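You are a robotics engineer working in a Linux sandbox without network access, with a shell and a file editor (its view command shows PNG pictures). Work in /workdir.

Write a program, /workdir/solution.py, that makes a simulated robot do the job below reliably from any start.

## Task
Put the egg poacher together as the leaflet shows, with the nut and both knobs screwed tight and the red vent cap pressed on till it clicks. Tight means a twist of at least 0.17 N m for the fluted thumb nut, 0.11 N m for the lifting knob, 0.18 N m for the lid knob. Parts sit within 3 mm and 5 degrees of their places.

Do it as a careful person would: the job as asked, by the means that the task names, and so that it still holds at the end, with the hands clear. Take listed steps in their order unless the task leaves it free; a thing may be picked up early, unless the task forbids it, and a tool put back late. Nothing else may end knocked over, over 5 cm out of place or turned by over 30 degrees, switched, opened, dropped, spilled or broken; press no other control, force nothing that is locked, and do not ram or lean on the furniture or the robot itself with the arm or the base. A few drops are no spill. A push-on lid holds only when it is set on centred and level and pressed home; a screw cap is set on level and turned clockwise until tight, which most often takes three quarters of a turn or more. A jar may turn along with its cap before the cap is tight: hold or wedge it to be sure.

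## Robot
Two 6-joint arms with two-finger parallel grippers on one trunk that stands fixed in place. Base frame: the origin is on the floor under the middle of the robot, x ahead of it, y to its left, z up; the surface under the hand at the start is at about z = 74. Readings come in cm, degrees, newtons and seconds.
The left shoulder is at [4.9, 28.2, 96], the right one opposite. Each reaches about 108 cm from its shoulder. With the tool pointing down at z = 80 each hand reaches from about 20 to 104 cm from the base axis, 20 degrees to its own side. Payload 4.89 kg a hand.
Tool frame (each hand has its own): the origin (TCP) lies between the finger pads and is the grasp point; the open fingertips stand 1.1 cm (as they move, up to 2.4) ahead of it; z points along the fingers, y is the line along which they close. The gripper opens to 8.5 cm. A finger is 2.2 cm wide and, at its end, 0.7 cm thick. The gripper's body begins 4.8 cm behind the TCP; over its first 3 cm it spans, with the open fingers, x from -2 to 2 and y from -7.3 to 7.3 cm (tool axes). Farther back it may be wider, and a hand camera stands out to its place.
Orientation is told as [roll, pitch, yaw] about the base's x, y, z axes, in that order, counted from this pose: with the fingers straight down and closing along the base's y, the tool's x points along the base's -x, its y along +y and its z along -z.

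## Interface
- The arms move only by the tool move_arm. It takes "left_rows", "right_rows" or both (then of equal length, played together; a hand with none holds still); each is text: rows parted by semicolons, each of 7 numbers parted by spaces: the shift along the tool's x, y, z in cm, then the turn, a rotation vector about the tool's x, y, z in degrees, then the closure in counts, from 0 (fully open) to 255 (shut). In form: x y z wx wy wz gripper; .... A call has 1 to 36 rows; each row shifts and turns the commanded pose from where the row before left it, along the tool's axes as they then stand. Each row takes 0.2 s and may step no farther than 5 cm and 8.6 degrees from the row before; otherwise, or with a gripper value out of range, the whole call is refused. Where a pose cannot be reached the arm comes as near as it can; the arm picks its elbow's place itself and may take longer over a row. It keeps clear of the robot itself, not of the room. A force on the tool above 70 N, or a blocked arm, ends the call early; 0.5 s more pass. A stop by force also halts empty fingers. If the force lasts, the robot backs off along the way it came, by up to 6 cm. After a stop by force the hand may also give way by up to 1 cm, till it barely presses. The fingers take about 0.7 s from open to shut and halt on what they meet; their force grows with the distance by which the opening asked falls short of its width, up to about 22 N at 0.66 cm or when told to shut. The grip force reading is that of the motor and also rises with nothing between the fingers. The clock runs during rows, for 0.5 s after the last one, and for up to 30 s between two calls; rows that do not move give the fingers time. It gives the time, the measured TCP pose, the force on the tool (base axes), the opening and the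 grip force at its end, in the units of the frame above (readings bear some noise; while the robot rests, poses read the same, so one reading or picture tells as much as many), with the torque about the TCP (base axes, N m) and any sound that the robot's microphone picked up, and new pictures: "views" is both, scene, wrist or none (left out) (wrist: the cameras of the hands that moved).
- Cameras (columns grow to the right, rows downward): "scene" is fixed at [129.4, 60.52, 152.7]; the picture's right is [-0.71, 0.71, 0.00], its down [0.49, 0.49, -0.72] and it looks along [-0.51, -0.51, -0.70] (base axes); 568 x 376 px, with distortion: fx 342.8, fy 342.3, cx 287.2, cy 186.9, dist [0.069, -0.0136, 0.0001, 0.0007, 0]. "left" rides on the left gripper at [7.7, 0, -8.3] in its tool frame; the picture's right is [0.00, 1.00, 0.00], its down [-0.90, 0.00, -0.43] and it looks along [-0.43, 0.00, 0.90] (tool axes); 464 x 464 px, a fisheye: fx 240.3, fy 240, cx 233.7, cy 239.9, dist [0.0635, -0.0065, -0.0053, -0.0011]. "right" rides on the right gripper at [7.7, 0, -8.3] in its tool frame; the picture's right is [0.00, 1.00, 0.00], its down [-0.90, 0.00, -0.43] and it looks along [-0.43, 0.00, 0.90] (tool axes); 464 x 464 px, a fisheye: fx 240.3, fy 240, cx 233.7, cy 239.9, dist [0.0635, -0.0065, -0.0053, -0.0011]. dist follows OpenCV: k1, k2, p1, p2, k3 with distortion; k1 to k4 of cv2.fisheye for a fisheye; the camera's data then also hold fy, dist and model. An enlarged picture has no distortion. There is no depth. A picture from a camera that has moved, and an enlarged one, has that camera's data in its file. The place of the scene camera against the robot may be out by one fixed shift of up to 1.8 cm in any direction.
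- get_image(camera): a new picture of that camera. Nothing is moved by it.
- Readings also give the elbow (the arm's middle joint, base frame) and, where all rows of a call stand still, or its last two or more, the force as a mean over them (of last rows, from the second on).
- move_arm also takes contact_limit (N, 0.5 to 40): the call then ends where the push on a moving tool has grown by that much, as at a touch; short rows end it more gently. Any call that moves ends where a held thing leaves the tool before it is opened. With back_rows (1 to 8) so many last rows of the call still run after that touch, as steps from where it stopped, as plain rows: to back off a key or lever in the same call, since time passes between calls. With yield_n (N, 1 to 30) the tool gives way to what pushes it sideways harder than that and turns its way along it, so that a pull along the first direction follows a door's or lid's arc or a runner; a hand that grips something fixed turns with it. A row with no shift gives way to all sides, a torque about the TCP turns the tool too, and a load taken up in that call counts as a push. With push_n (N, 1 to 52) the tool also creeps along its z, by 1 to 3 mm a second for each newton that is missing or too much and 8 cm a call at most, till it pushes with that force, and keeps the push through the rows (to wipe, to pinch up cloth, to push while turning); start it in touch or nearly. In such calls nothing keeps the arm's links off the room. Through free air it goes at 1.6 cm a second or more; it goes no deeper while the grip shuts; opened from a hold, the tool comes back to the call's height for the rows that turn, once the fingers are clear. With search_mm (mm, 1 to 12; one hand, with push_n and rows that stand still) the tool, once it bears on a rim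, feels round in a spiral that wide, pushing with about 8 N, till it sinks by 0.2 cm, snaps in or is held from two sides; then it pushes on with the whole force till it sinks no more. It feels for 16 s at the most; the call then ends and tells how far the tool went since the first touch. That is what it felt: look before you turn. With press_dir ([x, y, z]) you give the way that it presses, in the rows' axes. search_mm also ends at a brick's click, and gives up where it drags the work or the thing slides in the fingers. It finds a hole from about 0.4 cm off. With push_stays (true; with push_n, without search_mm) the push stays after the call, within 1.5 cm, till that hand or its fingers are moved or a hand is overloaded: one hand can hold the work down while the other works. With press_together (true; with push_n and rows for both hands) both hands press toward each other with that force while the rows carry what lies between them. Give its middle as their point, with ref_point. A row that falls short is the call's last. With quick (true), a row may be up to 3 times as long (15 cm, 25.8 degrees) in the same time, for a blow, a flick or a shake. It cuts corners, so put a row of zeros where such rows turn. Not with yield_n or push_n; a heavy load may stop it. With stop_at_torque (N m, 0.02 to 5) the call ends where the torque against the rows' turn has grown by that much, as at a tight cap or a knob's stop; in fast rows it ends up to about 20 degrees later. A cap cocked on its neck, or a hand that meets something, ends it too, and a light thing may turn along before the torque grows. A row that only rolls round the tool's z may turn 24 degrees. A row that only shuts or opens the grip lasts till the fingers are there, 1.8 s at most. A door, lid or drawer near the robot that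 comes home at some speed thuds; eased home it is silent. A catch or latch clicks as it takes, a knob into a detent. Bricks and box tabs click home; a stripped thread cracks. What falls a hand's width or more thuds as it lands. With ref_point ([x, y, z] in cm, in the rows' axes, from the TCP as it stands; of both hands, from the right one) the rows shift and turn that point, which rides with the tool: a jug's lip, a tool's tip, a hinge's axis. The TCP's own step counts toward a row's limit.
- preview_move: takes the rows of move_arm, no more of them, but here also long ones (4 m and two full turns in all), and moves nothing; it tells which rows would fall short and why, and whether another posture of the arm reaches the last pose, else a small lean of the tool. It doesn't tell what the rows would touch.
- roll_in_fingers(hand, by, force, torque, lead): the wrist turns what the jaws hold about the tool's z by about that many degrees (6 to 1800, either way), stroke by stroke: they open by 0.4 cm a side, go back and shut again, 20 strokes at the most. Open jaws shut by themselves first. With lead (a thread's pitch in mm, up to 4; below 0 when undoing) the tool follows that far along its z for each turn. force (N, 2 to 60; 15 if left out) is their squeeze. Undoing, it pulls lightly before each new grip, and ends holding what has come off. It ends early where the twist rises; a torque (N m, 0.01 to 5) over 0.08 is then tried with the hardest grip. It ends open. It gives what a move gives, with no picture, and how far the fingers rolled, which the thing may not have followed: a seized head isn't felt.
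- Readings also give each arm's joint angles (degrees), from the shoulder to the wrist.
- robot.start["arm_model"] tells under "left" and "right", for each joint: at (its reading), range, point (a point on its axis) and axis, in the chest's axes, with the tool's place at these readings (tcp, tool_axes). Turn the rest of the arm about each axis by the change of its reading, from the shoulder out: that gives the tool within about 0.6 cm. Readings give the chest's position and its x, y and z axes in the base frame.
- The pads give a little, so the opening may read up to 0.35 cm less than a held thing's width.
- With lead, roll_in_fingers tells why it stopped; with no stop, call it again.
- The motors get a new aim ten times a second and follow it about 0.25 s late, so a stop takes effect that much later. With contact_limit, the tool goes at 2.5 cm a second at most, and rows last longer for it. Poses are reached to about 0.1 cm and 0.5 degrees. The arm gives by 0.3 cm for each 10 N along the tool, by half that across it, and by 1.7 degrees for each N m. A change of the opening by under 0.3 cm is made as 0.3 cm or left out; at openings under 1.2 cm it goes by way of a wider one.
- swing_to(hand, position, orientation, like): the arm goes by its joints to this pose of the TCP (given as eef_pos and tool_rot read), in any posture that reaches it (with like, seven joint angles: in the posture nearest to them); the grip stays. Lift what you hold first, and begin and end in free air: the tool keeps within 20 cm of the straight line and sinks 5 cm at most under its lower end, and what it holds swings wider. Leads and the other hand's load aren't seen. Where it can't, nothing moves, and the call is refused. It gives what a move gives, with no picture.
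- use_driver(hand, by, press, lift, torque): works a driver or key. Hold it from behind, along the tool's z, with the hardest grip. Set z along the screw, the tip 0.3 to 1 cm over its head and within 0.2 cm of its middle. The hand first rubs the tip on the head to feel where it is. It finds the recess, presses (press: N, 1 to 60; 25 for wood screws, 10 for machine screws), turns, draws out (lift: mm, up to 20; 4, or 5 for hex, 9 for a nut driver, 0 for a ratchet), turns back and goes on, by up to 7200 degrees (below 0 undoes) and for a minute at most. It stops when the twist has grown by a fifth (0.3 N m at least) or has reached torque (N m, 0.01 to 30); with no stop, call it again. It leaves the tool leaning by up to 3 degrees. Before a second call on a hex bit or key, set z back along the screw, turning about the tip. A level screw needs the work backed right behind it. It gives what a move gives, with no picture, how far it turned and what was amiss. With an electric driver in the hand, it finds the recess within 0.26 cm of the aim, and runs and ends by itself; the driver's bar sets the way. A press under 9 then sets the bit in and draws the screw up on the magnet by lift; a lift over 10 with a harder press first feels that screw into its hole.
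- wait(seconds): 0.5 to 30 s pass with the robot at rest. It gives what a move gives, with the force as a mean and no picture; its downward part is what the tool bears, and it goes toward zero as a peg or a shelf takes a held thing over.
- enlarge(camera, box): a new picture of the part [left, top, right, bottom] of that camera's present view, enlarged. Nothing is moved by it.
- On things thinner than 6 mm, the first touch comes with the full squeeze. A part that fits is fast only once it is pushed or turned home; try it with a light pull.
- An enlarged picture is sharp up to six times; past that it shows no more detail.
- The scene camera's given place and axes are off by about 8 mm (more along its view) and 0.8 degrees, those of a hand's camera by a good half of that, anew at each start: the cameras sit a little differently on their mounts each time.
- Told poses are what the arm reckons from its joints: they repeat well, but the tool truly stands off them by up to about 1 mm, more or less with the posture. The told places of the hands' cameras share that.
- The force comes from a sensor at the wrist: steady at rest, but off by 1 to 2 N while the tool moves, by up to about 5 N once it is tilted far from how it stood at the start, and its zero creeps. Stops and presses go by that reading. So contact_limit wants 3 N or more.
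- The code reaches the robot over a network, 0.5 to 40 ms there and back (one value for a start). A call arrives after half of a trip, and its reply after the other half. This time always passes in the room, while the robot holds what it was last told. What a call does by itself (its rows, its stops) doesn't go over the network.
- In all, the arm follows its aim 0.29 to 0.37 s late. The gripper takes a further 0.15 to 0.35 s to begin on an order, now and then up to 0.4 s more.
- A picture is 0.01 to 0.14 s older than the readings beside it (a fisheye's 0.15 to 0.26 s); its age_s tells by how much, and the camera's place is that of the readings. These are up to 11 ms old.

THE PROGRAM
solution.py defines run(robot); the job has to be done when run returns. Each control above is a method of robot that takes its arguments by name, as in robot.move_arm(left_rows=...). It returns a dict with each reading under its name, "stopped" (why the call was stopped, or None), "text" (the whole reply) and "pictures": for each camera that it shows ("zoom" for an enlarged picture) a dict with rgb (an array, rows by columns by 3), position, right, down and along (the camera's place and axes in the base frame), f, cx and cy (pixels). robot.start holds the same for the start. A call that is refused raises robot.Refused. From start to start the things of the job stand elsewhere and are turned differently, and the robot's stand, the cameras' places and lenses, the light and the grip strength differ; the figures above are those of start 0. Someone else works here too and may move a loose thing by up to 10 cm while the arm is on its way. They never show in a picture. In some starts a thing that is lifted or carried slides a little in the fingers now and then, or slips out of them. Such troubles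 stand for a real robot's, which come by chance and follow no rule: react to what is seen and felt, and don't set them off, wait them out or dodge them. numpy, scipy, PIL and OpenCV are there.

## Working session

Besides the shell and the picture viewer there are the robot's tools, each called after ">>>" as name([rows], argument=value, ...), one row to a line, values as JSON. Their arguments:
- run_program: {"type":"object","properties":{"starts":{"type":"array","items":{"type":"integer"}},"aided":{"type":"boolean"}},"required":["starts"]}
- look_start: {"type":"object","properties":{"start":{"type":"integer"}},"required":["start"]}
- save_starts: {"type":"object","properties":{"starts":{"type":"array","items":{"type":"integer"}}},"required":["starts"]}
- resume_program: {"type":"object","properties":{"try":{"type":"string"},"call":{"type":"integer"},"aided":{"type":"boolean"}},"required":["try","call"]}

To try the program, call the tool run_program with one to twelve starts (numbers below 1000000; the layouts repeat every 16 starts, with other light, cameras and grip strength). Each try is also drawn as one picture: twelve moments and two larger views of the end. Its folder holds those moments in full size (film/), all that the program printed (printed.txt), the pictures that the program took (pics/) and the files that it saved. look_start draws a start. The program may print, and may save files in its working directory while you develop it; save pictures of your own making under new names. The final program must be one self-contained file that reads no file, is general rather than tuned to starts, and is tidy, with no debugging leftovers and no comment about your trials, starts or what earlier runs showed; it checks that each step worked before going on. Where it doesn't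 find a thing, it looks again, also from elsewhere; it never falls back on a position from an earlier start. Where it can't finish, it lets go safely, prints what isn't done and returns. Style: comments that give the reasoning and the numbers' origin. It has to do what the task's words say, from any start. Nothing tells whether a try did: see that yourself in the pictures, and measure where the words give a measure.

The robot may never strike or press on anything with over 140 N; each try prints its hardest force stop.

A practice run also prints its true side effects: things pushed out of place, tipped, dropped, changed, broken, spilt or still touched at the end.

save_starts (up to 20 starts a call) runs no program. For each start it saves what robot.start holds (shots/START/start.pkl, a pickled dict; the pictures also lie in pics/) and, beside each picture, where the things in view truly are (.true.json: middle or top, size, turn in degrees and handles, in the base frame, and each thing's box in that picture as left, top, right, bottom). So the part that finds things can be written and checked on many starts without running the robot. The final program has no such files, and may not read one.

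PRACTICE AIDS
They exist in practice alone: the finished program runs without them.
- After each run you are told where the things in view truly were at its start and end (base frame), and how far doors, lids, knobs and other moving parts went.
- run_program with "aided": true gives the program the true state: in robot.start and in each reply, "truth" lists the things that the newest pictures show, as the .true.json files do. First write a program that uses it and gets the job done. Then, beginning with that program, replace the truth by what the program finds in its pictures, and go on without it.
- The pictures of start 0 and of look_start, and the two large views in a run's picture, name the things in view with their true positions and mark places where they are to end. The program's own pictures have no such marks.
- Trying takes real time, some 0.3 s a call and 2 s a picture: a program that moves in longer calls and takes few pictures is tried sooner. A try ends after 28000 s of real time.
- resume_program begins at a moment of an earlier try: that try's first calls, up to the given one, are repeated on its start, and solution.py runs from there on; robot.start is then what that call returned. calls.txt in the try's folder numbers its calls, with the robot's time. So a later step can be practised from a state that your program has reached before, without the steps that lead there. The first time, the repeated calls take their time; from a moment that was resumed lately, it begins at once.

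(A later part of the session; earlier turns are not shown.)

```bash
cd /workdir; cat src/80_job*
```

```text
# ----------------------------------------------------------------------------
# The job
# ----------------------------------------------------------------------------

# The stud's radius, height over the seat and pitch (cm) are measured; tight (N m) is the task's. The
# trivet and the lid would turn along, so they are pressed down (N) while the thread runs and as it tightens.
Thread = namedtuple("Thread", "radius height pitch tight running_push tightening_push")
# seats are poses in the frame of the part named by on. The part is brought in
# rise cm above its seat and can first touch entry cm above it. It is in if it
# comes to rest between the heights rests: one that is well past its entry slides
# home by itself, and one that goes deeper has caught and swung in the fingers.
Step = namedtuple("Step", "kind on seats rise entry rests thread", defaults=[(-0.35, 0.55), None])


def any_turn(x, z):
    return [level(x, 0, z, a) for a in ALL_ROUND]


CUP_STEP = Step(CUP, PLATE, [level(0, 0, -2.3, a) @ shift(HOLE_RING) for a in HOLES], 8.0, 3.2)
STEPS = [
    Step(HANDLE, PAN, [HANDLE_SEAT], 4.5, 2.4),
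    Step(NUT, PAN, any_turn(13.6, 6.2), 3.5, 0.8, (0.4, 1.0), Thread(0.3, 0.8, 0.11, 0.17, 2, 2)),
    Step(TRIVET, PAN, [level(0, 0, 0.4, a) for a in (0, 120, 240)], 8.5, 6.7),
    Step(PLATE, TRIVET, [level(0, 0, 3.25, a) for a in (0, 90, 180, 270)], 5.5, 3.4),
    Step(LIFTING_KNOB, PLATE, any_turn(0, 1.85), 4.0, 0.8, (0.4, 1.0), Thread(0.395, 0.7, 0.12, 0.11, 8, 18)),
    CUP_STEP, CUP_STEP, CUP_STEP, CUP_STEP,
    Step(LID, PAN, [level(0, 0, 6.3, VENT)], 4.0, 0.9, (-0.35, 0.25)),
    Step(GUARD, LID, any_turn(0, 4.82), 5.0, 2.1),
    Step(LID_KNOB, LID, any_turn(0, 6.02), 4.0, 0.9, (0.3, 1.0), Thread(0.39, 0.88, 0.12, 0.18, 11, 24)),
    Step(CAP, LID, any_turn(6.0, 3.02), 4.0, 1.1, (-0.2, 0.45)),
]
STEP_OF = {step.kind: step for step in STEPS}
SEATED = 0.25            # cm; the task allows 0.3
MOST_SLIDE = 0.45        # cm; a part that has slid farther is set down and taken anew
MOST_SHIFT, MOST_TURN = 0.15, 2.5        # half of what the task allows
SIDE_STEP = 0.12         # cm; about what a chamfer makes up for
SIDE_STEPS = [(0, 0), (0, 0), (1, 0), (-1, 0), (0, 1), (0, -1), (0, 0), (1, 1), (-1, -1), (1, -1), (-1, 1)]
ROLL_A_ROW = 20          # degrees; 24 are allowed
HARD_GRIP = 3.0          # the cost from which a grip is so strained that the part is better swept nearer
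ATTEMPTS = 14           # at one step, counting its checks
TABLE = 74.0             # the stated height; the survey measures it


class Fitter(Handler):
    def place_of(self, kind):
        """Where a part sits in the finished poacher."""
        step = STEP_OF.get(kind)
        return self.place_of(step.on) @ step.seats[0] if step else self.the(PAN).pose

    def goal_of(self, step):
        poses = self.place_of(step.on) @ np.array(step.seats)
        taken = [rider.pose for rider in self.the(step.on).riders if rider.kind is step.kind]
        free = np.array([pose for pose in poses if all(flat_gap(pose, other) > 2 for other in taken)])
        return Goal(free, raised(free, step.rise), [g for g in step.kind.grips if g.fits], step.thread is not None)

    def shut_in(self, kind):
        """The loose parts that this one, in its place, would touch or make hard to grip."""
        later = self.supposing([p for p in self.parts if p.kind is not kind] + [Part(kind, self.place_of(kind))])
        for part in self.parts:
            if part.loose and part.kind is not kind:
                apart = later.the(kind).distance(apply(part.pose, part.kind.shape.corners)).min()
                if apart < 1.5 or (apart < 15 and later.ease(part) > max(2.5, self.ease(part) + 0.3)):
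                    yield part

    def aside(self, part):
        return self.detour(part, part.pose, self.goal_of(STEP_OF[part.kind]))

    def next_move(self, parts, goal):
        """The next move that brings one of parts toward the goal: the part to move,
        the move, and whether it ends at the goal."""
        moves = [(part, move, True) for part in parts if (move := self.direct(part, part.pose, goal))]
        moves = moves or [(part, move, False) for part in parts if (move := self.detour(part, part.pose, goal))]
        if moves:
            return min(moves, key=lambda option: option[1].cost)
        for other in sorted(self.parts, key=lambda other: flat_gap(other.pose, parts[0].pose)):
            if other.loose and other is not parts[0] and flat_gap(other.pose, parts[0].pose) < 30:
                without = self.supposing([part for part in self.parts if part is not other])
                if without.ease(parts[0]) < np.inf and (move := self.aside(other)):
                    return other, move, False
        return parts[0], self.stand(parts[0], self.takes(parts[0])), False

    def fetch(self, kind, goal):
        """Takes a part with a grip that suits the goal; gives the hand and the pose to go to."""
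        for _ in range(8):
            self.put_right()
            part, move, final = self.next_move([part for part in self.parts if part.kind is kind and part.loose], goal)
            self.take(part, move)
            if final:
                return move.hand, move.goal
            self.put_down(move.hand, move.goal)
        raise Trouble(f"the {kind.name} could not be brought within reach")

    def make_room(self, kind):
        """Moves away the loose parts that this one would shut in."""
        for part in list(self.shut_in(kind)):
            if move := self.aside(part):
                self.take(part, move)
                self.put_down(move.hand, move.goal)

    def sweep_in(self):
        """While the handle is still loose, pushes into reach with it what lies too far off."""
        for part in self.parts:
            while (part.loose and part.kind not in (HANDLE, TRIVET) and part.swept < 3
                   and self.ease_alone(part, part.pose) > HARD_GRIP and (goal := self.sweeps(part))):
                part.swept += 1
                hand, start = self.fetch(HANDLE, goal)
                stroke = goal.entries[self.goal_costs(hand, hand.part, hand.grip, goal).argmin()] @ inv(start)
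                self.touch_down(hand, start)
                # It glides just over the table, so as to catch even a flat part.
                hand.line(raised(hand.pose, 0.12 - GIVE[2] * hand.push), still=1)
                hand.line(stroke @ hand.aim, 0.4, contact_limit=2 * TOUCH)
                part.pose, part.lost = stroke @ part.pose, True
                hand.line(shift(*-0.15 * stroke[:3, 3]) @ raised(hand.aim, 0.3), 0.5)
                hand.line(hand.aim @ shift(z=-BACK_OFF))
                self.park(hand, False)
                self.put_right()

    def look_pose(self, hand, kind, hover):
        """From where the hand sees the seat. The handle hides the pins below it and
        the lid the whole pan, so these two are held to one side."""
        if kind is HANDLE:
            poses = np.array([hover @ shift(y=y) for y in (5, -5)])
        elif kind is LID:
            axis = level(*self.the(PAN).pose[:3, 3])
            aside = shift(*(-10 * hover[:3, 0] * [1, 1, 0] + 8 * UP)) @ hover
            poses = np.array([axis @ turn(z=a) @ inv(axis) @ aside for a in sorted(range(-180, 180, 30), key=abs)])
        else:
            return hover
        costs = self.pose_costs(hand, poses, hand.opening, [hand.part], self.load_of(hand))
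        return poses[np.argmin(costs + 0.15 * np.arange(len(poses)))]

    def find_stud(self, hand, thread, seat):
        """A thread must be met within 0.15 cm, so the seat is corrected by a close-up of its stud alone."""
        shape = Shape([stud(thread.radius, 0, thread.height)], floor=-1)
        views = [hand.close_up(apply(seat, shape.corners))]
        found, share = fit(shape, views, search(shape, views, [seat], 0.45, 0.03), np.eye(6, 2) * 0.1, (3, 2.5))
        return found if share > 0.5 else seat

    def insert(self, hand, step, seat):
        """Lines the held part up with its seat by sight, and lowers it in; what catches is tried again."""
        part, kind, base = hand.part, step.kind, self.the(step.on)
        for _ in range(6):
            self.travel(hand, self.look_pose(hand, kind, raised(base.pose @ seat @ hand.hold, step.rise)))
            if self.see_hold(hand) > MOST_SLIDE:
                raise Trouble(f"the {kind.name} has slid in the fingers")
            before = base.pose
            focus = (base.pose @ seat)[:3, 3] + min(step.entry, 2.4) * UP
            self.measure(hand, base, 1.0, 0, None if step.thread or step.on is PAN else focus)
            if kind is LID:      # the bit of rim in view only shows that the pan is still there
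                base.move(before)
            goal = self.find_stud(hand, step.thread, base.pose @ seat) if step.thread else base.pose @ seat
            goal = shift(*part.allowance) @ goal
            if kind in (HANDLE, LID):
                self.travel(hand, raised(goal @ hand.hold, step.rise))
            left = self.lower(hand, goal, step.entry + 0.4)
            if step.rests[0] < left < step.rests[1]:
                return
            self.allow_for_catch(hand)
            hand.line(raised(hand.pose, step.rise - left), 0.5)
        raise Trouble(f"the {kind.name} does not go in")

    def allow_for_catch(self, hand):
        """A wall or a chamfer pushes the hand the way that the part should go. Without
        such a push, the next tries go once more by sight and then a little to each side."""
        part, pushed = hand.part, np.zeros(2) if hand.tare is None else (hand.force - hand.tare)[:2]
        part.catches += 1
        if np.linalg.norm(pushed) > 1.3 and np.linalg.norm(part.allowance) < 2.5 * SIDE_STEP:
            part.allowance = part.allowance + SIDE_STEP * pushed / np.linalg.norm(pushed)
        else:
            part.allowance = SIDE_STEP * np.array(SIDE_STEPS[part.catches % len(SIDE_STEPS)])

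    def free_roll(self, hand, way):
        """How far the wrist can roll from here, clockwise (way 1) or back (-1)."""
        angles = np.arange(5, 340, 5)
        poses = np.array([hand.aim @ turn(z=way * a) for a in angles])
        q, ok = hand.arm.solve(poses)
        # Where the arm has little room already, it is enough not to lose any.
        room = self.arm_room(hand, q, hand.grip.opening, [hand.part])
        ok &= room > min(LEAST_ROOM, room[0] - 0.1)
        return 5 * int(np.argmin(np.r_[ok, False]))

    def regrip(self, hand, tool):
        """Opens, rolls back as far as the wrist can by whole flats, and shuts again about tool."""
        period = hand.part.kind.period or 5
        unloaded = raised(hand.aim, GIVE[2] * hand.push)
        hand.play([unloaded])
        hand.move_fingers(hand.grip.opening)
        hand.tare = None
        angle = self.free_roll(hand, -1) // period * period
        rows = math.ceil(angle / ROLL_A_ROW)
        hand.play([hand.aim @ turn(z=-angle * k / rows) for k in range(1, rows + 1)], still=1)
        hand.settle(tool_pose(tool, yaw_of(hand.pose)))
        hand.tare, zero = hand.force, hand.torque[2]
        hand.move_fingers(0)
        self.check_hold(hand)
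        return zero

    def start_thread(self, hand, thread):
        """The first stroke goes about the part's own axis, however it lies in the fingers."""
        # The fingers centre it between them; any offset seen that way is the camera's error.
        hand.hold = hand.hold @ shift(y=inv(hand.hold)[1, 3])
        axis = level(*hand.held_pose[:3, 3])
        first = raised(hand.aim, GIVE[2] * (hand.push - min(thread.running_push, 5)))
        angles = np.arange(8, self.free_roll(hand, 1), 8)
        hand.play([first] + [axis @ level(0, 0, -thread.pitch * a / 360, -a) @ inv(axis) @ first for a in angles],
                  stop_at_torque=0.12)
        self.check_hold(hand)

    def screw(self, hand, thread):
        """Runs the held nut or knob down its thread, stroke by stroke, and tightens it."""
        part, lift = hand.part, hand.grip.hold[2, 3]
        x, y, height = hand.held_pose[:3, 3] + lift * UP
        home = (part.base.pose @ part.seat)[2, 3] + lift
        hand.hold = hand.grip.hold
        # Every thread is home within seven turns.
        for _ in range(16):
            zero = self.regrip(hand, (x, y, max(height, home)))
            pressed = raised(hand.aim, -GIVE[2] * thread.running_push)
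            angle = self.free_roll(hand, 1)
            angles = np.linspace(0, angle, math.ceil(angle / ROLL_A_ROW) + 1)
            reply = hand.play([pressed] + [pressed @ level(0, 0, thread.pitch * a / 360, a) for a in angles],
                              stop_at_torque=min(0.65 * thread.tight, 0.09))
            height = hand.pose[2, 3]
            if reply["stopped"] or height < home + 0.05:
                if self.free_roll(hand, 1) < 45:
                    zero = self.regrip(hand, (x, y, max(height, home)))
                if self.tighten(hand, thread, zero, (x, y, max(height, home))):
                    if height > home + SEATED + 0.1:
                        self.unscrew(hand, thread)
                        raise Trouble(f"the {part.kind.name} was stuck above its seat")
                    part.fast = True
                    return
        raise Trouble(f"the {part.kind.name} does not get tight")

    def unscrew(self, hand, thread):
        """Turns the held nut or knob back till it comes off."""
        hand.play([raised(hand.aim, GIVE[2] * hand.push)])
        hand.tare = None
        for _ in range(2):
            hand.call("roll_in_fingers", hand=hand.name, by=-1800, lead=-10 * thread.pitch, force=30)
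            if hand.opening < hand.grip.width + 0.3:
                hand.part.part_from_base()
                hand.line(raised(hand.pose, 3), 0.5)
                return

    def tighten(self, hand, thread, zero, tool):
        """Turns on by small steps, reading the twist at rest, till it is well over
        the task's figure: the reading is uncertain by 0.03 N m."""
        aim = raised(hand.aim, GIVE[2] * (hand.push - thread.tightening_push))
        twists = []
        for angle in range(0, 42, 3):
            hand.play([aim @ turn(z=angle)], still=2)
            twists.append(hand.torque[2] - zero)
            if twists[-1] > thread.tight + 0.06:
                return True
        if hand.part.kind is NUT and max(twists) > 0.1:
            return self.wring(hand, thread, tool)
        return max(twists) > thread.tight + 0.035

    def wring(self, hand, thread, tool):
        """On the smooth nut a weak grip slips little above the task's figure. But the nut creeps on
        under the slipping fingers, by about 1 degree or 0.01 N m for each 300 degrees of theirs.
        The pads relax as soon as the wrist halts, so only the higher readings tell the twist."""
        twists = []
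        for _ in range(10):
            zero = self.regrip(hand, tool)
            aim = hand.aim
            for angle in range(15, self.free_roll(hand, 1) + 1, 15):
                hand.play([aim @ turn(z=angle)])
                twists.append(hand.torque[2] - zero)
                crept = 0.01 * 15 * len(twists) / 300
                if len(twists) >= 10 and np.percentile(twists, 80) + crept > thread.tight + 0.04:
                    return True
        return False

    def press_cap(self, cap):
        """Presses the cap home with the shut fingertips, harder by steps, till it snaps on."""
        tip = cap.pose[:3, 3] + (tip_ahead(0) + CAP.shape.corners[:, 2].max()) * UP
        tools = np.array([tool_pose(tip, yaw) for yaw in ALL_ROUND])
        options = [(cost + gap(hand.pose, tool)[1] / 200 + flat_gap(hand.pose, tool) / 50, hand, tool)
                   for hand in self.hands for cost, tool in zip(self.pose_costs(hand, tools, 0, [cap]), tools)]
        _, hand, tool = min(options, key=lambda option: option[0])
        self.travel(hand, raised(tool, 4), 0)
        hand.settle(raised(tool, 1.8))
        hand.tare, hand.heard = hand.force, ""
        hand.line(raised(tool, -0.2), 0.1, contact_limit=TOUCH)
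        # Push fits take up to 45 N, so a cap that bears more without a sound is on already.
        for _ in range(10):
            cap.fast = "snap" in hand.heard or "click" in hand.heard or hand.push > 48
            if cap.fast or hand.pose[2, 3] < tool[2, 3] - 0.6:
                break
            hand.line(raised(hand.aim, -GIVE[2] * min(10, 53 - hand.push)), 0.1, still=2)
        cap.fast &= abs(hand.pose[2, 3] - tool[2, 3]) < SEATED + 0.1
        hand.line(raised(hand.pose, 4), 0.4)
        hand.tare = None

    def install(self, step):
        """Brings a part to its place and leaves it there."""
        if step.kind is HANDLE:
            self.sweep_in()
        if step.kind in (HANDLE, LID):
            self.make_room(step.kind)
        hand, place = self.fetch(step.kind, self.goal_of(step))
        part, base, seat = hand.part, self.the(step.on), inv(self.place_of(step.on)) @ place
        base.recount_turn(self.place_of(step.on))
        try:
            self.insert(hand, step, seat)
        except Trouble:
            # A trivet dropped over the pan may land in its place, where a search could hardly tell it from the floor.
            if step.kind is TRIVET and part.lost and flat_gap(part.pose, place) < 12:
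                part.pose, part.lost = base.pose @ seat, False
                part.join(base, step.seats[0])
            raise
        part.join(base, seat if step.kind is CUP else step.seats[0])
        if step.thread:
            self.start_thread(hand, step.thread)
            self.screw(hand, step.thread)
        self.leave_seated(hand)

    def leave_seated(self, hand):
        part = hand.part
        self.let_go(hand, raised(hand.pose, BACK_OFF))
        part.pose = part.base.pose @ part.seat

    def best_grip(self, part, poses, spins=False):
        """The hand and grip that can take a seated part through these poses."""
        goal = Goal(poses, raised(poses, BACK_OFF), [g for g in part.kind.grips if g.fits and g.cost < 0.8], spins)
        options = [(self.goal_costs(hand, part, grip, goal).max() + grip.cost + flat_gap(hand.pose, part.pose) / 50,
                    hand, grip) for hand in self.hands for grip in goal.grips]
        cost, hand, grip = min(options, key=lambda option: option[0])
        if cost == np.inf:
            raise Trouble(f"the {part.kind.name} can't be gripped where it sits")
        return hand, grip

    def finish(self, part):
        """Makes sure that a part sits as it should, and puts right what doesn't."""
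        thread = STEP_OF[part.kind].thread
        for _ in range(5):
            correction = self.inspect(part)
            if thread and not part.fast:
                hand, grip = self.best_grip(part, part.pose[None], True)
                self.seize(part, hand, grip)
                hand.tare = hand.force
                self.screw(hand, thread)
                self.leave_seated(hand)
            elif part.kind is CAP and not part.fast:
                self.press_cap(part)
            elif correction:
                self.adjust(part, correction)
            else:
                part.checked = True
                return
        raise Trouble(f"the {part.kind.name} does not sit as it should")

    def tell_quarter(self, hand, plate):
        """The plate looks alike after a quarter turn, but the trivet that the knob has
        clamped to it doesn't. Its arms show through the holes till the cups are in."""
        views = self.views_of(hand, plate.base, 1.0)
        plate.recount_turn(max((plate.pose @ turn(z=angle) for angle in range(0, 360, 90)),
                               key=lambda pose: fit(TRIVET.shape, views, pose @ inv(plate.seat), 0.3 * UPRIGHT)[1]))

    def see_seated(self, hand, part):
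        """Measures a fitted part and what it sits on; gives whether it is there."""
        kind, base, pan = part.kind, part.base, self.the(PAN)
        if self.the(LID).loose:
            self.measure(hand, pan, 1.0)
        if base is not pan:
            self.measure(hand, base, 1.0, 180 * (kind in (LIFTING_KNOB, LID_KNOB)))
        if kind is LIFTING_KNOB and base.riders == [part]:
            self.tell_quarter(hand, base)
        views = self.views_of(hand, part, 1.0)
        pose, _ = locate(kind, views, part.pose, 0.8, 180 if STEP_OF[kind].thread or kind is TRIVET else 10,
                         DROOPING if kind is HANDLE else UPRIGHT)
        there = shows(part, views, pose) and flat_gap(pose, base.pose @ part.seat) < 0.6
        if there:
            part.pose = level(*pose[:2, 3], part.pose[2, 3], yaw_of(pose))
        return there or part.fast and kind is not CAP        # a tight thread has been felt, and needs no picture

    def inspect(self, part):
        """Looks at a fitted part from above, if need be from two sides. Gives the shift and turn that
        would set it straight, or None if it is. With a knob that is the part which it holds
        fast: tightening may have turned that along."""
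        kind, base = part.kind, part.base
        judged = base if kind in (LIFTING_KNOB, LID_KNOB) else part
        point = judged.middle if kind is HANDLE else np.r_[judged.pose[:2, 3], judged.middle[2]]
        hand = self.go_to_see(point, 20 + judged.kind.shape.radius)
        if not (self.see_seated(hand, part)
                or self.see_seated(self.go_to_see(point, 20 + judged.kind.shape.radius, yaw_of(hand.pose) + 90), part)):
            part.part_from_base()
            part.lost = True
            raise Trouble(f"the {kind.name} is not in its place")
        if kind is CUP and self.correction(base):      # the cup has turned the plate
            self.the(LIFTING_KNOB).checked = False
        if kind in (TRIVET, PLATE, CUP):
            return self.correction(part, base.pose @ part.seat, kind is TRIVET)
        return self.correction(base) if judged is base else None

    def correction(self, part, place=None, shifts=True):
        """The shift and turn that bring a part to its place, or None if they are small.
        A part that hangs in a hole or on a stud can only be turned. With its knob on, the plate
        turns the trivet along, and the two together fit the leaflet in one way only."""
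        place = self.place_of(part.kind) if place is None else place
        off = (place - part.pose)[:2, 3] * shifts
        angle = wrap(yaw_of(place) - yaw_of(part.pose), 360 if part.riders else part.kind.period)
        return (off, angle) if abs(angle) > MOST_TURN or np.linalg.norm(off) > MOST_SHIFT else None

    def adjust(self, part, correction):
        """Grips a seated part, lifts it a little with what hangs on it, and sets it straight."""
        off, angle = correction
        shares = np.linspace(0, 1, math.ceil(abs(angle) / 15) + 2)
        poses = np.array([shift(*off * k) @ part.pose @ turn(z=angle * k) for k in shares])
        hand, grip = self.best_grip(part, poses)
        tools = poses @ grip.hold
        self.travel(hand, tools[0] @ shift(z=-BACK_OFF), grip.opening)
        self.grasp(hand, part, grip, tools[0])
        lifted = raised(tools, 0.25)
        hand.line(lifted[0], 0.1)
        hand.play([pose for a, b in zip(lifted, lifted[1:]) for pose in straight(a, b, 0.1, 5)], still=1)
        hand.line(tools[-1], 0.1, still=1, contact_limit=TOUCH + 2)
        hand.move_fingers(grip.opening)
        hand.line(raised(hand.pose, BACK_OFF), 0.8)
        judged = part.base if STEP_OF[part.kind].thread else part
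        judged.move(poses[-1] @ inv(part.pose) @ judged.pose)

    def to_do(self):
        """The leaflet's steps whose parts have not been seen to sit as they should, each with its part if it is on."""
        joined, steps = [part for part in self.parts if part.base], []
        for step in STEPS:
            part = next((part for part in joined if part.kind is step.kind), None)
            joined = [other for other in joined if other is not part]
            steps += [(step, part)] * (part is None or not part.checked)
        return steps

    def assemble(self):
        """Works through the leaflet; after any trouble it takes up the first open step again."""
        attempts, fewest = 0, len(STEPS)
        while steps := self.to_do():
            if len(steps) < fewest:
                attempts, fewest = 0, len(steps)
            (step, part), attempts = steps[0], attempts + 1
            if attempts > ATTEMPTS:
                raise Trouble(f"the {step.kind.name} could not be fitted")
            try:
                self.put_right()
                if part and part.base:
                    self.finish(part)
                else:
                    self.install(step)
            except SETBACKS as trouble:
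                print(f"Trying again, since {trouble}.")

    def clear_hands(self):
        """Lets go of what is still held, and takes the hands away."""
        for hand in self.hands:
            try:
                self.empty(hand)
                self.rest(hand)
            except Trouble:
                hand.line(hand.aim @ shift(z=-2 * BACK_OFF), contact_limit=2 * TOUCH)


def run(robot):
    fitter = Fitter([Hand(robot, name) for name in ("left", "right")], TABLE)
    try:
        try:
            fitter.survey()
        except SETBACKS as trouble:
            print(f"Looking over the table again, since {trouble}.")
            fitter.survey()
        fitter.assemble()
        print("The egg poacher is put together.")
    except SETBACKS as trouble:
        print(f"Stopped, since {trouble}. Not done:", ", ".join(step.kind.name for step, _ in fitter.to_do()))
    fitter.clear_hands()
```

```bash
cd /workdir; cat src/00* src/25* src/45*
```

```text
"""Puts the egg poacher together in the leaflet's order.

The hand cameras first look over the table and are calibrated on one of the parts. Each
part is then found by fitting its shape to the edges in enlarged pictures: before it is
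gripped, again in the fingers, and once more in its seat. It is lowered by touch, threads
are turned till the wrist feels the twist, and the cap is pressed till it is heard to snap.
A part that was moved or has fallen is looked for, stood up and taken anew.
"""
import copy
import itertools
import math
from collections import namedtuple
from contextlib import suppress
from functools import cached_property, lru_cache

import cv2
import numpy as np
from scipy.spatial import ConvexHull
from scipy.spatial.transform import Rotation


# ----------------------------------------------------------------------------
# The parts. Sizes are measured from enlarged pictures. Each part's origin lies
# on its axis at its foot; the handle's is the hole at its inner end.
# ----------------------------------------------------------------------------

FULL_OPENING = 8.52


def tip_ahead(opening):
    """How far the fingertips stand ahead of the TCP: they swing on a 5.75 cm
    link, from the stated 1.1 cm when open to 2.4 cm when shut."""
    return math.sqrt(5.75 ** 2 - (opening / 2 - 0.56) ** 2) - 3.3


# hold is the tool's pose in the part's frame; fits says that the part can be
# put in its place with this grip, and not only be moved about the table.
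Grip = namedtuple("Grip", "hold width opening cost fits")
LEANS = (0, 6, -6, 12, -12, 17, -17, 22, -22, 27, -27, 32, -32, 37, -37, 44, -44, 50)
ROLLS = (0, 8, -8, 15, -15)


def grip_at(tip, heading, lean, width, fits, play=1.6, roll=0.0, cost=0.0):
    """The grip whose fingertips' middle lies at tip. Upright fingers are liked best."""
    hold = level(*tip, heading) @ turn(y=-lean) @ turn(x=roll) @ TOOL_DOWN @ shift(z=-tip_ahead(width))
    return Grip(hold, width, min(width + play, FULL_OPENING), cost + abs(lean) / 25 + abs(roll) / 12, fits)


def pinch(floor, width, headings, fit_lean=-1, x=0.0, rolls=(0,), **more):
    """Grips on an upright piece at x, with the fingertips no lower than floor.
    Leaning fingers reach farther; their lowest corner then stays near the
    piece's axis, so that the pads still cover it."""
    grips = []
    for heading, lean, roll in itertools.product(headings, LEANS, rolls):
        a, way = math.radians(lean), math.radians(heading)
        ahead = np.sign(lean) * (1.1 * math.cos(a) - 1.1 + 0.6 * min(1, abs(lean) / 25))
        rise = 1.1 * abs(math.sin(a)) + width / 2 * abs(math.sin(math.radians(roll)))
        tip = x + ahead * math.cos(way), ahead * math.sin(way), floor + rise
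        grips.append(grip_at(tip, heading, lean, width, abs(lean) <= fit_lean and not roll, roll=roll, **more))
    return grips


def tab_grips():
    """A cup goes into the pan held by the two narrow edges of its tab: between
    tab and pan wall there is no room for a finger. The pads end 0.15 cm outside
    the tab, and can lean only away from the wall. With the camera on the outer
    side the fingers hide most of the cup."""
    grips = []
    for lean in (0, 12, 22):
        a = math.radians(lean)
        tip = 3.45 + 0.3 * math.tan(a) - 1.1 * math.cos(a), 0, 3.2 + 1.3 * math.tan(a) - 1.1 * math.sin(a)
        grips += [grip_at(tip, 0, lean, 1.8, True, 0.8), grip_at(tip, 180, -lean, 1.8, True, 0.8, cost=0.7)]
    return grips


def fallen_grips(kind, pose):
    """Grips on a small part in any attitude; the fingers close along the level. If that
    is across its axis, a turn about that line stands it up. The other grips, and those
    with one side of the pads, are for a part that has rolled against something."""
    height, girth = kind.girth
    toward, grips = math.degrees(math.atan2(pose[1, 2], pose[0, 2])), []
    for heading in toward + np.arange(0, 360, 30):
        closing = level(0, 0, 0, heading)[:3, 1]
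        if abs(closing @ pose[:3, 2]) < 0.15:
            point, width, leans, cost = apply(pose, (0, 0, height)), girth, range(-66, 67, 6), 0
        else:
            middle = apply(pose, kind.shape.middle)
            spread = (apply(pose, kind.shape.corners) - middle) @ closing
            point, width = middle + closing * (spread.max() + spread.min()) / 2, round(np.ptp(spread), 1)
            leans, cost = range(-48, 49, 12), width / kind.shape.radius
        for lean, depth, aside in itertools.product(leans, (1.0, 0.6, 0.3, 0.1), (0, 0.5, -0.5, 0.8, -0.8)):
            hold = inv(pose) @ tool_pose(point, heading, lean) @ shift(aside, 0, depth - tip_ahead(width))
            awkward = abs(lean) / 50 + 1 - depth + 2 * aside ** 2
            grips.append(Grip(hold, width, min(width + 1.6, FULL_OPENING), cost + awkward, False))
    return grips


class Kind:
    """shape is what a camera sees, body what the arms must keep clear of.
    The part looks alike after a turn by period (0: after any turn). A part that
    can fall over has a girth: the height and width at which it is then gripped.
    includes names another kind that is drawn as a piece of this shape. patches
    are the pieces that each need a close-up, where one would show too little."""

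    def __init__(self, name, shape, body, period, grips=(), girth=None, includes=None, patches=None):
        self.name, self.shape, self.body, self.period = name, shape, body, period
        self.grips, self.girth, self.includes = grips, girth, includes
        self.patches = patches or [shape.corners]

    @cached_property
    def marks(self):
        """What shows how the part is turned: the pieces off its axis, if it has any."""
        solids = [s for s in self.shape.solids if math.hypot(*s.middle[:2]) > 1]
        return Shape(solids, floor=self.shape.floor) if solids else self.shape

    @cached_property
    def whole(self):
        """The shape down to its foot, so that all attitudes are judged alike."""
        shape = copy.copy(self.shape)
        shape.floor = -1
        return shape

    @cached_property
    def balls(self):
        """Points that fill the part, each with its depth under the surface."""
        step = max(0.7, self.shape.radius / 6)
        low, high = self.shape.corners.min(0), self.shape.corners.max(0)
        axes = [np.linspace(a, b, math.ceil((b - a) / step) + 1) for a, b in zip(low, high)]
        points = np.stack(np.meshgrid(*axes), -1).reshape(-1, 3)
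        depth = -distance_to(self.body, np.eye(4), points)
        return np.c_[points, np.maximum(depth, 0)][depth > -0.4 * step]


ALL_ROUND = range(0, 360, 15)
FLATS = np.arange(22.5, 360, 45)        # a grip across an eight-sided piece turns it to these headings
ARMS = (90, 210, 330)                   # the trivet's arms, from the handle (leaflet, step 4)
HOLES = (45, 135, 225, 315)             # the plate's holes (steps 5 and 7)
VENT = -90                              # the lid's vent (the view from above)
HOLE_RING = 5.2
HOLE_DISCS = [(*level(0, 0, 0, a)[:2, 0] * HOLE_RING, 0.3, 3.05) for a in HOLES]
HANDLE_OUTLINE = [(-1.08, -1.1), (13, -1.39), (16.68, -0.97), (16.68, 0.97), (13, 1.39), (-1.08, 1.1)]

PAN = Kind(
    "pan",
    Shape([Solid(rod(9.4, 0, 7, n=96), [(0, 0, 7, 9.18)]), block(9.4, 15.2, -1.37, 1.37, 4.15, 4.6),
           stud(0.3, 4.6, 6.1, 11.1), stud(0.29, 4.6, 7.0, 13.6)], [ring(9.18, 7, n=96)], floor=4.2),
    [tube(9.2, 9.6, 0, 7), tube(0, 9.4, 0, 0.4), box(9.4, 15.2, 1.4, 2, 4.6), tube(0, 0.3, 4, 6.1, 11.1),
     tube(0, 0.3, 4, 7, 13.6)], 360, patches=[ring(9.4, 7), block(9.4, 15.2, -1.4, 1.4, 4.6, 7)])
HANDLE = Kind(
    "handle",
    Shape([prism(HANDLE_OUTLINE, 0, 1.55)],
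          [ring(r, z, x, n=24) for r, x in ((0.32, 0), (0.32, 2.5), (0.38, 15.15)) for z in (0, 1.55)]),
    [box(-1.1, 16.7, 1.4, 0, 1.6)], 360,
    # It is fitted with the camera toward its inner end, where it sees the holes and the pins.
    [grip for x, width in ((1.0, 2.25), (5.0, 2.45), (7.5, 2.55), (10.0, 2.65), (13.0, 2.75)) for heading in (0, 180)
     for grip in pinch(0.3, width, [heading], 27 if heading == 0 and 4 < x < 11 else -1, x, ROLLS,
                       cost=abs(x - 5) / 5)])
# Fallen on its narrow side, it is taken by the upper centimetre of its faces.
EDGEWISE_GRIPS = [grip._replace(hold=shift(z=1.55 / 2) @ turn(x=side) @ grip.hold)
                  for side in (90, -90) for x in (0.5, 3, 5.5, 8, 10.5, 13)
                  for grip in pinch(0.1, 1.55, (0, 180), x=x, rolls=ROLLS, play=1.2, cost=abs(x - 8) / 5)]
HANDLE_SEAT = shift(11.1, 0, 4.6)
# The handle hides the bracket that showed how the pan is turned, and takes its place.
HANDLED_PAN = Kind(
    "pan",
    Shape([PAN.shape.solids[0], apply(HANDLE_SEAT, HANDLE.shape.corners[:12])], [ring(9.18, 7, n=96)], floor=4.7),
    PAN.body, 360, includes=HANDLE, patches=[ring(9.4, 7), apply(HANDLE_SEAT, HANDLE.shape.corners)])
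NUT = Kind(
    "nut",
    Shape([np.vstack([padded(ring(0.85, 0, n=8), rounded(0.42, 1.35, 2.52, 0.2)), ring(0.8, 1.15)]), rod(0.8, 0, 1.15)],
          [ring(0.42, 0, n=24)]),
    [tube(0, 1.27, 0, 2.5)], 45, pinch(0.8, 2.45, FLATS, 0, rolls=ROLLS), (1.8, 2.45))
TRIVET = Kind(
    "trivet",
    Shape([apply(turn(z=a), block(0, 9, -0.56, 0.56, 0, 0.38)) for a in ARMS]
          + [lathe([(1.42, 0), (1.42, 0.45), (0.9, 0.72)]), rod(0.9, 0.72, 3.2), stud(0.395, 3.2, 5.8)]),
    [box(0, 9, 0.6, 0, 0.4, a) for a in ARMS] + [tube(0, 0.9, 0, 3.2), tube(0, 0.4, 0, 5.8)], 120,
    pinch(1.1, 1.8, ALL_ROUND, 22))
PLATE = Kind(
    "plate",
    Shape([Solid(rod(8.85, 0, 0.3, n=96), HOLE_DISCS), rod(1.1, 0.3, 1.82)],
          [ring(0.41, 1.82, n=24)] + [ring(r, z, x, y) for x, y, z, r in HOLE_DISCS]),
    [tube(0, 8.85, 0, 0.3), tube(0, 1.1, 0, 1.8)], 90, pinch(0.5, 2.05, FLATS, 22))
LIFTING_KNOB = Kind(
    "lifting knob",
    Shape([padded(ring(0.8, 0, n=6), rounded(0.545, 1.4, 2.52, 0.3)), rod(0.9, 0, 1.4)], [ring(0.52, 0, n=24)]),
    [tube(0, 1.35, 0, 2.5)], 60, pinch(0.8, 2.5, range(0, 360, 60), 0, rolls=ROLLS), (1.85, 2.55))
CUP = Kind(
    "cup",
    Shape([rod(3.4, 2.6, 2.9), lathe([(1.9, 0), (2.9, 2.6)]),
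           padded([(x, y) for x in (3.05, 3.15) for y in (-0.74, 0.74)], rounded(0.15, 2.9, 4.8, 0.14))],
          [ring(2.7, 2.9)]),
    [tube(0, 2.4, 0, 1.3), tube(0, 3.0, 1.3, 2.6), tube(0, 3.4, 2.6, 2.9), box(2.9, 3.3, 0.9, 2.9, 4.8)], 360,
    tab_grips() + pinch(1.5, 6.8, [a for a in ALL_ROUND if abs(wrap(a, 180)) <= 45])
    + pinch(3.2, 0.4, (90, 270), x=3.1, cost=0.5) + pinch(3.1, 1.8, (0, 180), x=3.1, rolls=ROLLS, cost=0.5),
    (2.75, 6.8))
# Likewise the four cups hide the plate's holes.
FILLED_PLATE = Kind(
    "plate",
    Shape(PLATE.shape.solids + [rod(3.4, 0.3, 0.6, x, y) for x, y, *_ in HOLE_DISCS],
          [ring(2.7, 0.6, x, y) for x, y, *_ in HOLE_DISCS]),
    PLATE.body, 90, includes=CUP)
LID = Kind(
    "lid",
    Shape([Solid(rod(9.8, 0.72, 1.06, n=96), [(0, 0, 1.06, 8.7)]), rod(1.29, 3.2, 4.82), stud(0.39, 4.82, 6.9),
           rod(0.9, 2.1, 3.02, 6.0), stud(0.4, 3.02, 4.1, 6.0)], [ring(8.7, 1.06, n=96)]),
    [tube(0, 9.8, 0, 1.1), tube(0, 7, 0, 2.3), tube(0, 4, 0, 3.1), tube(0, 1.3, 0, 4.8), tube(0, 0.4, 0, 6.9),
     tube(0, 0.9, 0, 3, 6.0), tube(0, 0.4, 0, 4.1, 6.0)], 360, pinch(3.45, 2.6, ALL_ROUND, 30))
GUARD = Kind(
    "finger guard",
    Shape([rod(2.79, 0, 0.4), rod(1.1, 0.4, 1.2)], [ring(0.44, z, n=24) for z in (0, 1.2)]),
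    [tube(0, 2.8, 0, 0.4), tube(0, 1.1, 0, 1.2)], 0, pinch(0.55, 2.2, ALL_ROUND, 22), (0.2, 5.6))
LID_KNOB = Kind(
    "lid knob",
    Shape([lathe(rounded(1.99, 1.55, 2.98, 0.33, 0.38)), rod(1.07, 0, 1.55)], [ring(0.52, 0, n=24)]),
    [tube(0, 2, 1.5, 3), tube(0, 1.05, 0, 1.5)], 0, pinch(1.0, 4.0, ALL_ROUND, 0), (2.27, 4.0))
CAP = Kind(
    "vent cap",
    Shape([lathe(rounded(0.895, 0, 1.68, 0.2))], [ring(0.5, 0, n=24)]),
    [tube(0, 0.9, 0, 1.7)], 0,
    pinch(0.4, 1.8, ALL_ROUND, 12) + pinch(0.75, 1.8, range(0, 360, 10), rolls=ROLLS, play=1.2, cost=0.5), (0.85, 1.8))
# The leaflet's origin is the middle of its lower edge; it faces along x and leans back by 30 degrees.
BOARD = shift(z=0.5) @ turn(y=-30)
LEAFLET = Kind(
    "leaflet",
    Shape([apply(BOARD, block(-0.1, 0, -21, 21, 0, 29.7))]),
    [box(-19.3, 0.2, 21, 0, 0.6)], 360)


class Part:
    def __init__(self, kind, pose):
        self.kind, self.pose = kind, pose
        self.base = None             # the part that it sits on, once it is in its place
        self.seat = None             # and that place, in the frame of the base
        self.riders = []             # the parts that sit on it
        self.lost = False            # it has to be looked for
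        self.fallen = False          # it lies tilted, or on something else than the table
        self.fast = False            # it is screwed tight or pressed home
        self.checked = False         # it has been seen to sit as it should
        self.swept = 0               # how often it has been swept nearer
        self.catches = 0             # how often it has caught on its way in
        self.allowance = np.zeros(2)     # and how far to the side it is therefore aimed
        self.misses = []             # the hands, and their poses, with which a grip on it failed

    @property
    def look(self):
        """What it is fitted with in pictures."""
        if any(rider.kind is NUT and rider.fast for rider in self.riders):
            return HANDLED_PAN
        return FILLED_PLATE if sum(rider.kind is CUP for rider in self.riders) == len(HOLES) else self.kind

    @property
    def loose(self):
        return self.base is None and self.kind not in (PAN, LEAFLET)

    @property
    def astray(self):
        """Nothing is known of where it is."""
        return self.lost and self.loose

    def join(self, base, seat):
        self.base, self.seat = base, seat
        base.riders.append(self)

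    def part_from_base(self):
        self.base.riders.remove(self)
        self.base, self.fast, self.checked = None, False, False

    def recount_turn(self, place):
        """Of the poses in which it looks alike, takes the one that is turned most like place."""
        angle = yaw_of(place) - yaw_of(self.pose)
        periods = turn(z=angle - wrap(angle, self.kind.period))
        self.pose = self.pose @ periods
        for rider in self.riders:
            rider.seat = inv(periods) @ rider.seat

    def move(self, pose):
        for rider in self.riders:
            rider.move(pose @ inv(self.pose) @ rider.pose)
        self.pose = pose

    def covers(self, point):
        """Whether the part stands on this spot of the table."""
        return self.distance(np.array([(*point[:2], self.pose[2, 3] + z) for z in (0.15, 1.0)])).min() < 0.3

    def distance(self, points):
        near = distance_to(self.kind.body, self.pose, points)
        if self.kind is LEAFLET:
            near = np.minimum(near, distance_to([box(-0.6, 0.1, 21, 0, 30)], self.pose @ BOARD, points))
        return near

    @property
    def middle(self):
        return apply(self.pose, self.kind.shape.middle)


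# The leaflet's list of parts, the largest first.
COUNTS = {PAN: 1, LID: 1, PLATE: 1, TRIVET: 1, HANDLE: 1, CUP: 4,
          GUARD: 1, LID_KNOB: 1, NUT: 1, LIFTING_KNOB: 1, CAP: 1}
# Until the table has been seen, the arms keep out of a block as high as the leaflet.
UNSEEN = Kind("unseen", Shape([block(22, 130, -90, 90, 0, 27)]), [box(22, 130, 90, 0, 27)], 0)


# ----------------------------------------------------------------------------
# Driving one hand
# ----------------------------------------------------------------------------

ROWS_A_CALL = 36
SHUT = 255
TOUCH = 4.0              # N; the force reading is off by up to 2 N in motion
SHARPEST_BOX = 78        # px; an enlarged picture is sharp up to six times
LEAST_FIELD = 8.0        # cm; a closer view shows more detail than the shapes have
GIVE = np.array([0.015, 0.015, 0.03])    # cm per N across and along an upright tool, as stated


class Trouble(Exception):
    """A step did not work; it may be tried again."""


# A blank or blocked picture leaves a fit nothing to work on, which numpy and OpenCV tell by their own errors.
SETBACKS = (Trouble, ValueError, IndexError, cv2.error)


def straight(start, goal, step, step_angle=6.0):
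    """Evenly spaced poses on the straight line from start (left out) to goal."""
    six = six_of(inv(start) @ goal)
    count = math.ceil(max(np.linalg.norm(six[:3]) / step, np.linalg.norm(six[3:]) / step_angle, 1))
    return [start @ nudge(six * k / count) for k in range(1, count + 1)]


def paced(poses, pace):
    """Picks one pose a row from a finely drawn way: at most pace cm and twice
    as many degrees apart, and slow at ends and bends, where the arm's lag
    would cut the corner."""
    fine = np.array(poses[:1].tolist() + [p for a, b in zip(poses, poses[1:]) for p in straight(a, b, 0.25, 0.5)])
    steps = np.array([six_of(inv(a) @ b) for a, b in zip(fine, fine[1:])])
    length = np.maximum(np.linalg.norm(steps[:, :3], axis=1), np.linalg.norm(steps[:, 3:], axis=1) / 2) + 1e-9
    at = np.r_[0, np.cumsum(length)]
    heading = np.diff(fine[:, :3, 3], axis=0) / length[:, None]
    bends = np.r_[0, at[1:-1][np.linalg.norm(np.diff(heading, axis=0), axis=1) > 0.4], at[-1]]
    picked, k = [], 0
    while k < len(fine) - 1:
        stride = min(pace, 0.7 + 0.45 * abs(bends - at[k]).min())
        k = max(k + 1, np.searchsorted(at, at[k] + stride, "right") - 1)
        picked.append(fine[k])
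    return picked


class Hand:
    """An arm with its gripper and camera, and their latest readings."""

    def __init__(self, robot, name):
        self.robot, self.name = robot, name
        chest = shift(*robot.start["chest position"])
        chest[:3, :3] = np.transpose(robot.start["chest axes"])
        self.arm = Arm(robot.start["arm_model"][name], chest)
        self.read(robot.start)
        self.aim = self.pose         # the commanded pose, from which rows count
        self.first_view = View(robot.start["pictures"][name])
        self.camera = inv(self.pose) @ self.first_view.told
        self.mount = np.eye(4)       # the camera's error, once it is measured
        self.closure = 0
        self.part = self.grip = None
        self.hold = None             # the tool's pose in the held part's frame, as last seen
        self.taken = None            # that pose as it was taken, what a free fit then got wrong, and its share
        self.tare = None             # the free force reading, while the hand works in touch
        self.heard = ""

    def read(self, reply):
        def get(key):
            return np.array(reply[f"{self.name}_{key}"], float)

        self.pose = shift(*get("eef_pos"))
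        self.pose[:3, :3] = Rotation.from_euler("xyz", get("tool_rot"), degrees=True).as_matrix() @ TOOL_DOWN[:3, :3]
        self.opening = float(get("opening"))
        self.force, self.torque = get("contact_force"), get("wrist_torque")

    def call(self, control, **arguments):
        try:
            reply = getattr(self.robot, control)(**arguments)
        except self.robot.Refused as refusal:
            self.aim = self.pose
            raise Trouble(f"a move was refused: {refusal}")
        # After a slip the fingers need a moment to shut and show it.
        self.read(self.robot.wait(seconds=1) if "left the tool" in reply["text"] else reply)
        self.heard += reply["text"]
        if "leant on" in reply["text"]:
            self.arm.spare += 0.7
            reply["stopped"] = reply["stopped"] or "the arm touched something"
        bent = np.zeros(3) if self.tare is None else GIVE * (self.force - self.tare)
        # The arm lands within about 0.05 cm and 0.3 degrees of its aim, by chance;
        # chasing that would double it. A larger difference is no chance.
        off = six_of(inv(self.aim) @ shift(*-bent) @ self.pose)
        lost = bool(reply["stopped"]) or control != "move_arm"
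        shares = [1.0 if lost or np.linalg.norm(v) > most else 0.25 for v, most in ((off[:3], 0.11), (off[3:], 0.5))]
        self.aim = self.aim @ nudge(off * np.repeat(shares, 3))
        return reply

    @property
    def posture(self):
        return self.arm.solve(self.pose)[0]

    @property
    def push(self):
        """How hard the hand presses down."""
        return 0.0 if self.tare is None else self.force[2] - self.tare[2]

    @property
    def held_pose(self):
        return self.pose @ inv(self.hold)

    def play(self, poses, still=0, closures=None, **options):
        """One row for each pose, then some that stand still. Gives the last reply."""
        poses = list(poses) or [self.aim]
        poses += poses[-1:] * still
        closures = closures or [self.closure] * len(poses)
        for first in range(0, len(poses), ROWS_A_CALL):
            rows = []
            for pose, closure in zip(poses[first:first + ROWS_A_CALL], closures[first:]):
                rows.append(" ".join(f"{v:.4f}" for v in six_of(inv(self.aim) @ pose)) + f" {closure}")
                self.aim = pose
            reply = self.call("move_arm", **{f"{self.name}_rows": ";".join(rows)}, **options)
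            if reply["stopped"]:
                break
        return reply

    def line(self, goal, step=1.0, **options):
        return self.play(straight(self.aim, goal, step, min(6.0, 4 * step)), **options)

    def settle(self, goal, step=0.6):
        """Goes straight to a pose near by, as exactly as the arm can."""
        for _ in range(3):
            if self.line(goal, step, still=1)["stopped"]:
                raise Trouble("the hand met something")
            far, angle = gap(self.pose, goal)
            if far < 0.11 and angle < 0.5:
                return

    def set_closure(self, opening):
        self.closure = int(np.clip(round(SHUT * (1 - opening / FULL_OPENING)), 0, SHUT))

    def move_fingers(self, opening):
        """They begin up to 0.75 s late and need 0.7 s for their whole way."""
        self.set_closure(opening)
        return self.play([self.aim], still=4)

    def blinds(self):
        return [(solid, self.pose) for solid in hand_solids(round(self.opening, 1))]

    def picture(self):
        return View(self.robot.get_image(camera=self.name)["pictures"][self.name], self.mount, self.blinds())

    def close_up(self, points, margin=0.5):
        """An enlarged picture of these points, with margin cm around them."""
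        view = copy.copy(self.first_view)
        view.pose = self.pose @ self.camera @ self.mount
        size = view.rgb.shape[0]
        uv = np.clip(view.pixels(points), 0, size)
        low, high = uv.min(0), uv.max(0)
        pixel = view.pixel_size(points.mean(0))
        side = int(np.clip(max(*(high - low + 2 * margin / pixel), LEAST_FIELD / pixel), SHARPEST_BOX, 0.8 * size))
        left, top = (int(v) for v in np.clip((low + high - side) / 2, 0, size - side))
        reply = self.robot.enlarge(camera=self.name, box=[left, top, left + side, top + side])
        return View(reply["pictures"]["zoom"], self.mount, self.blinds())
```

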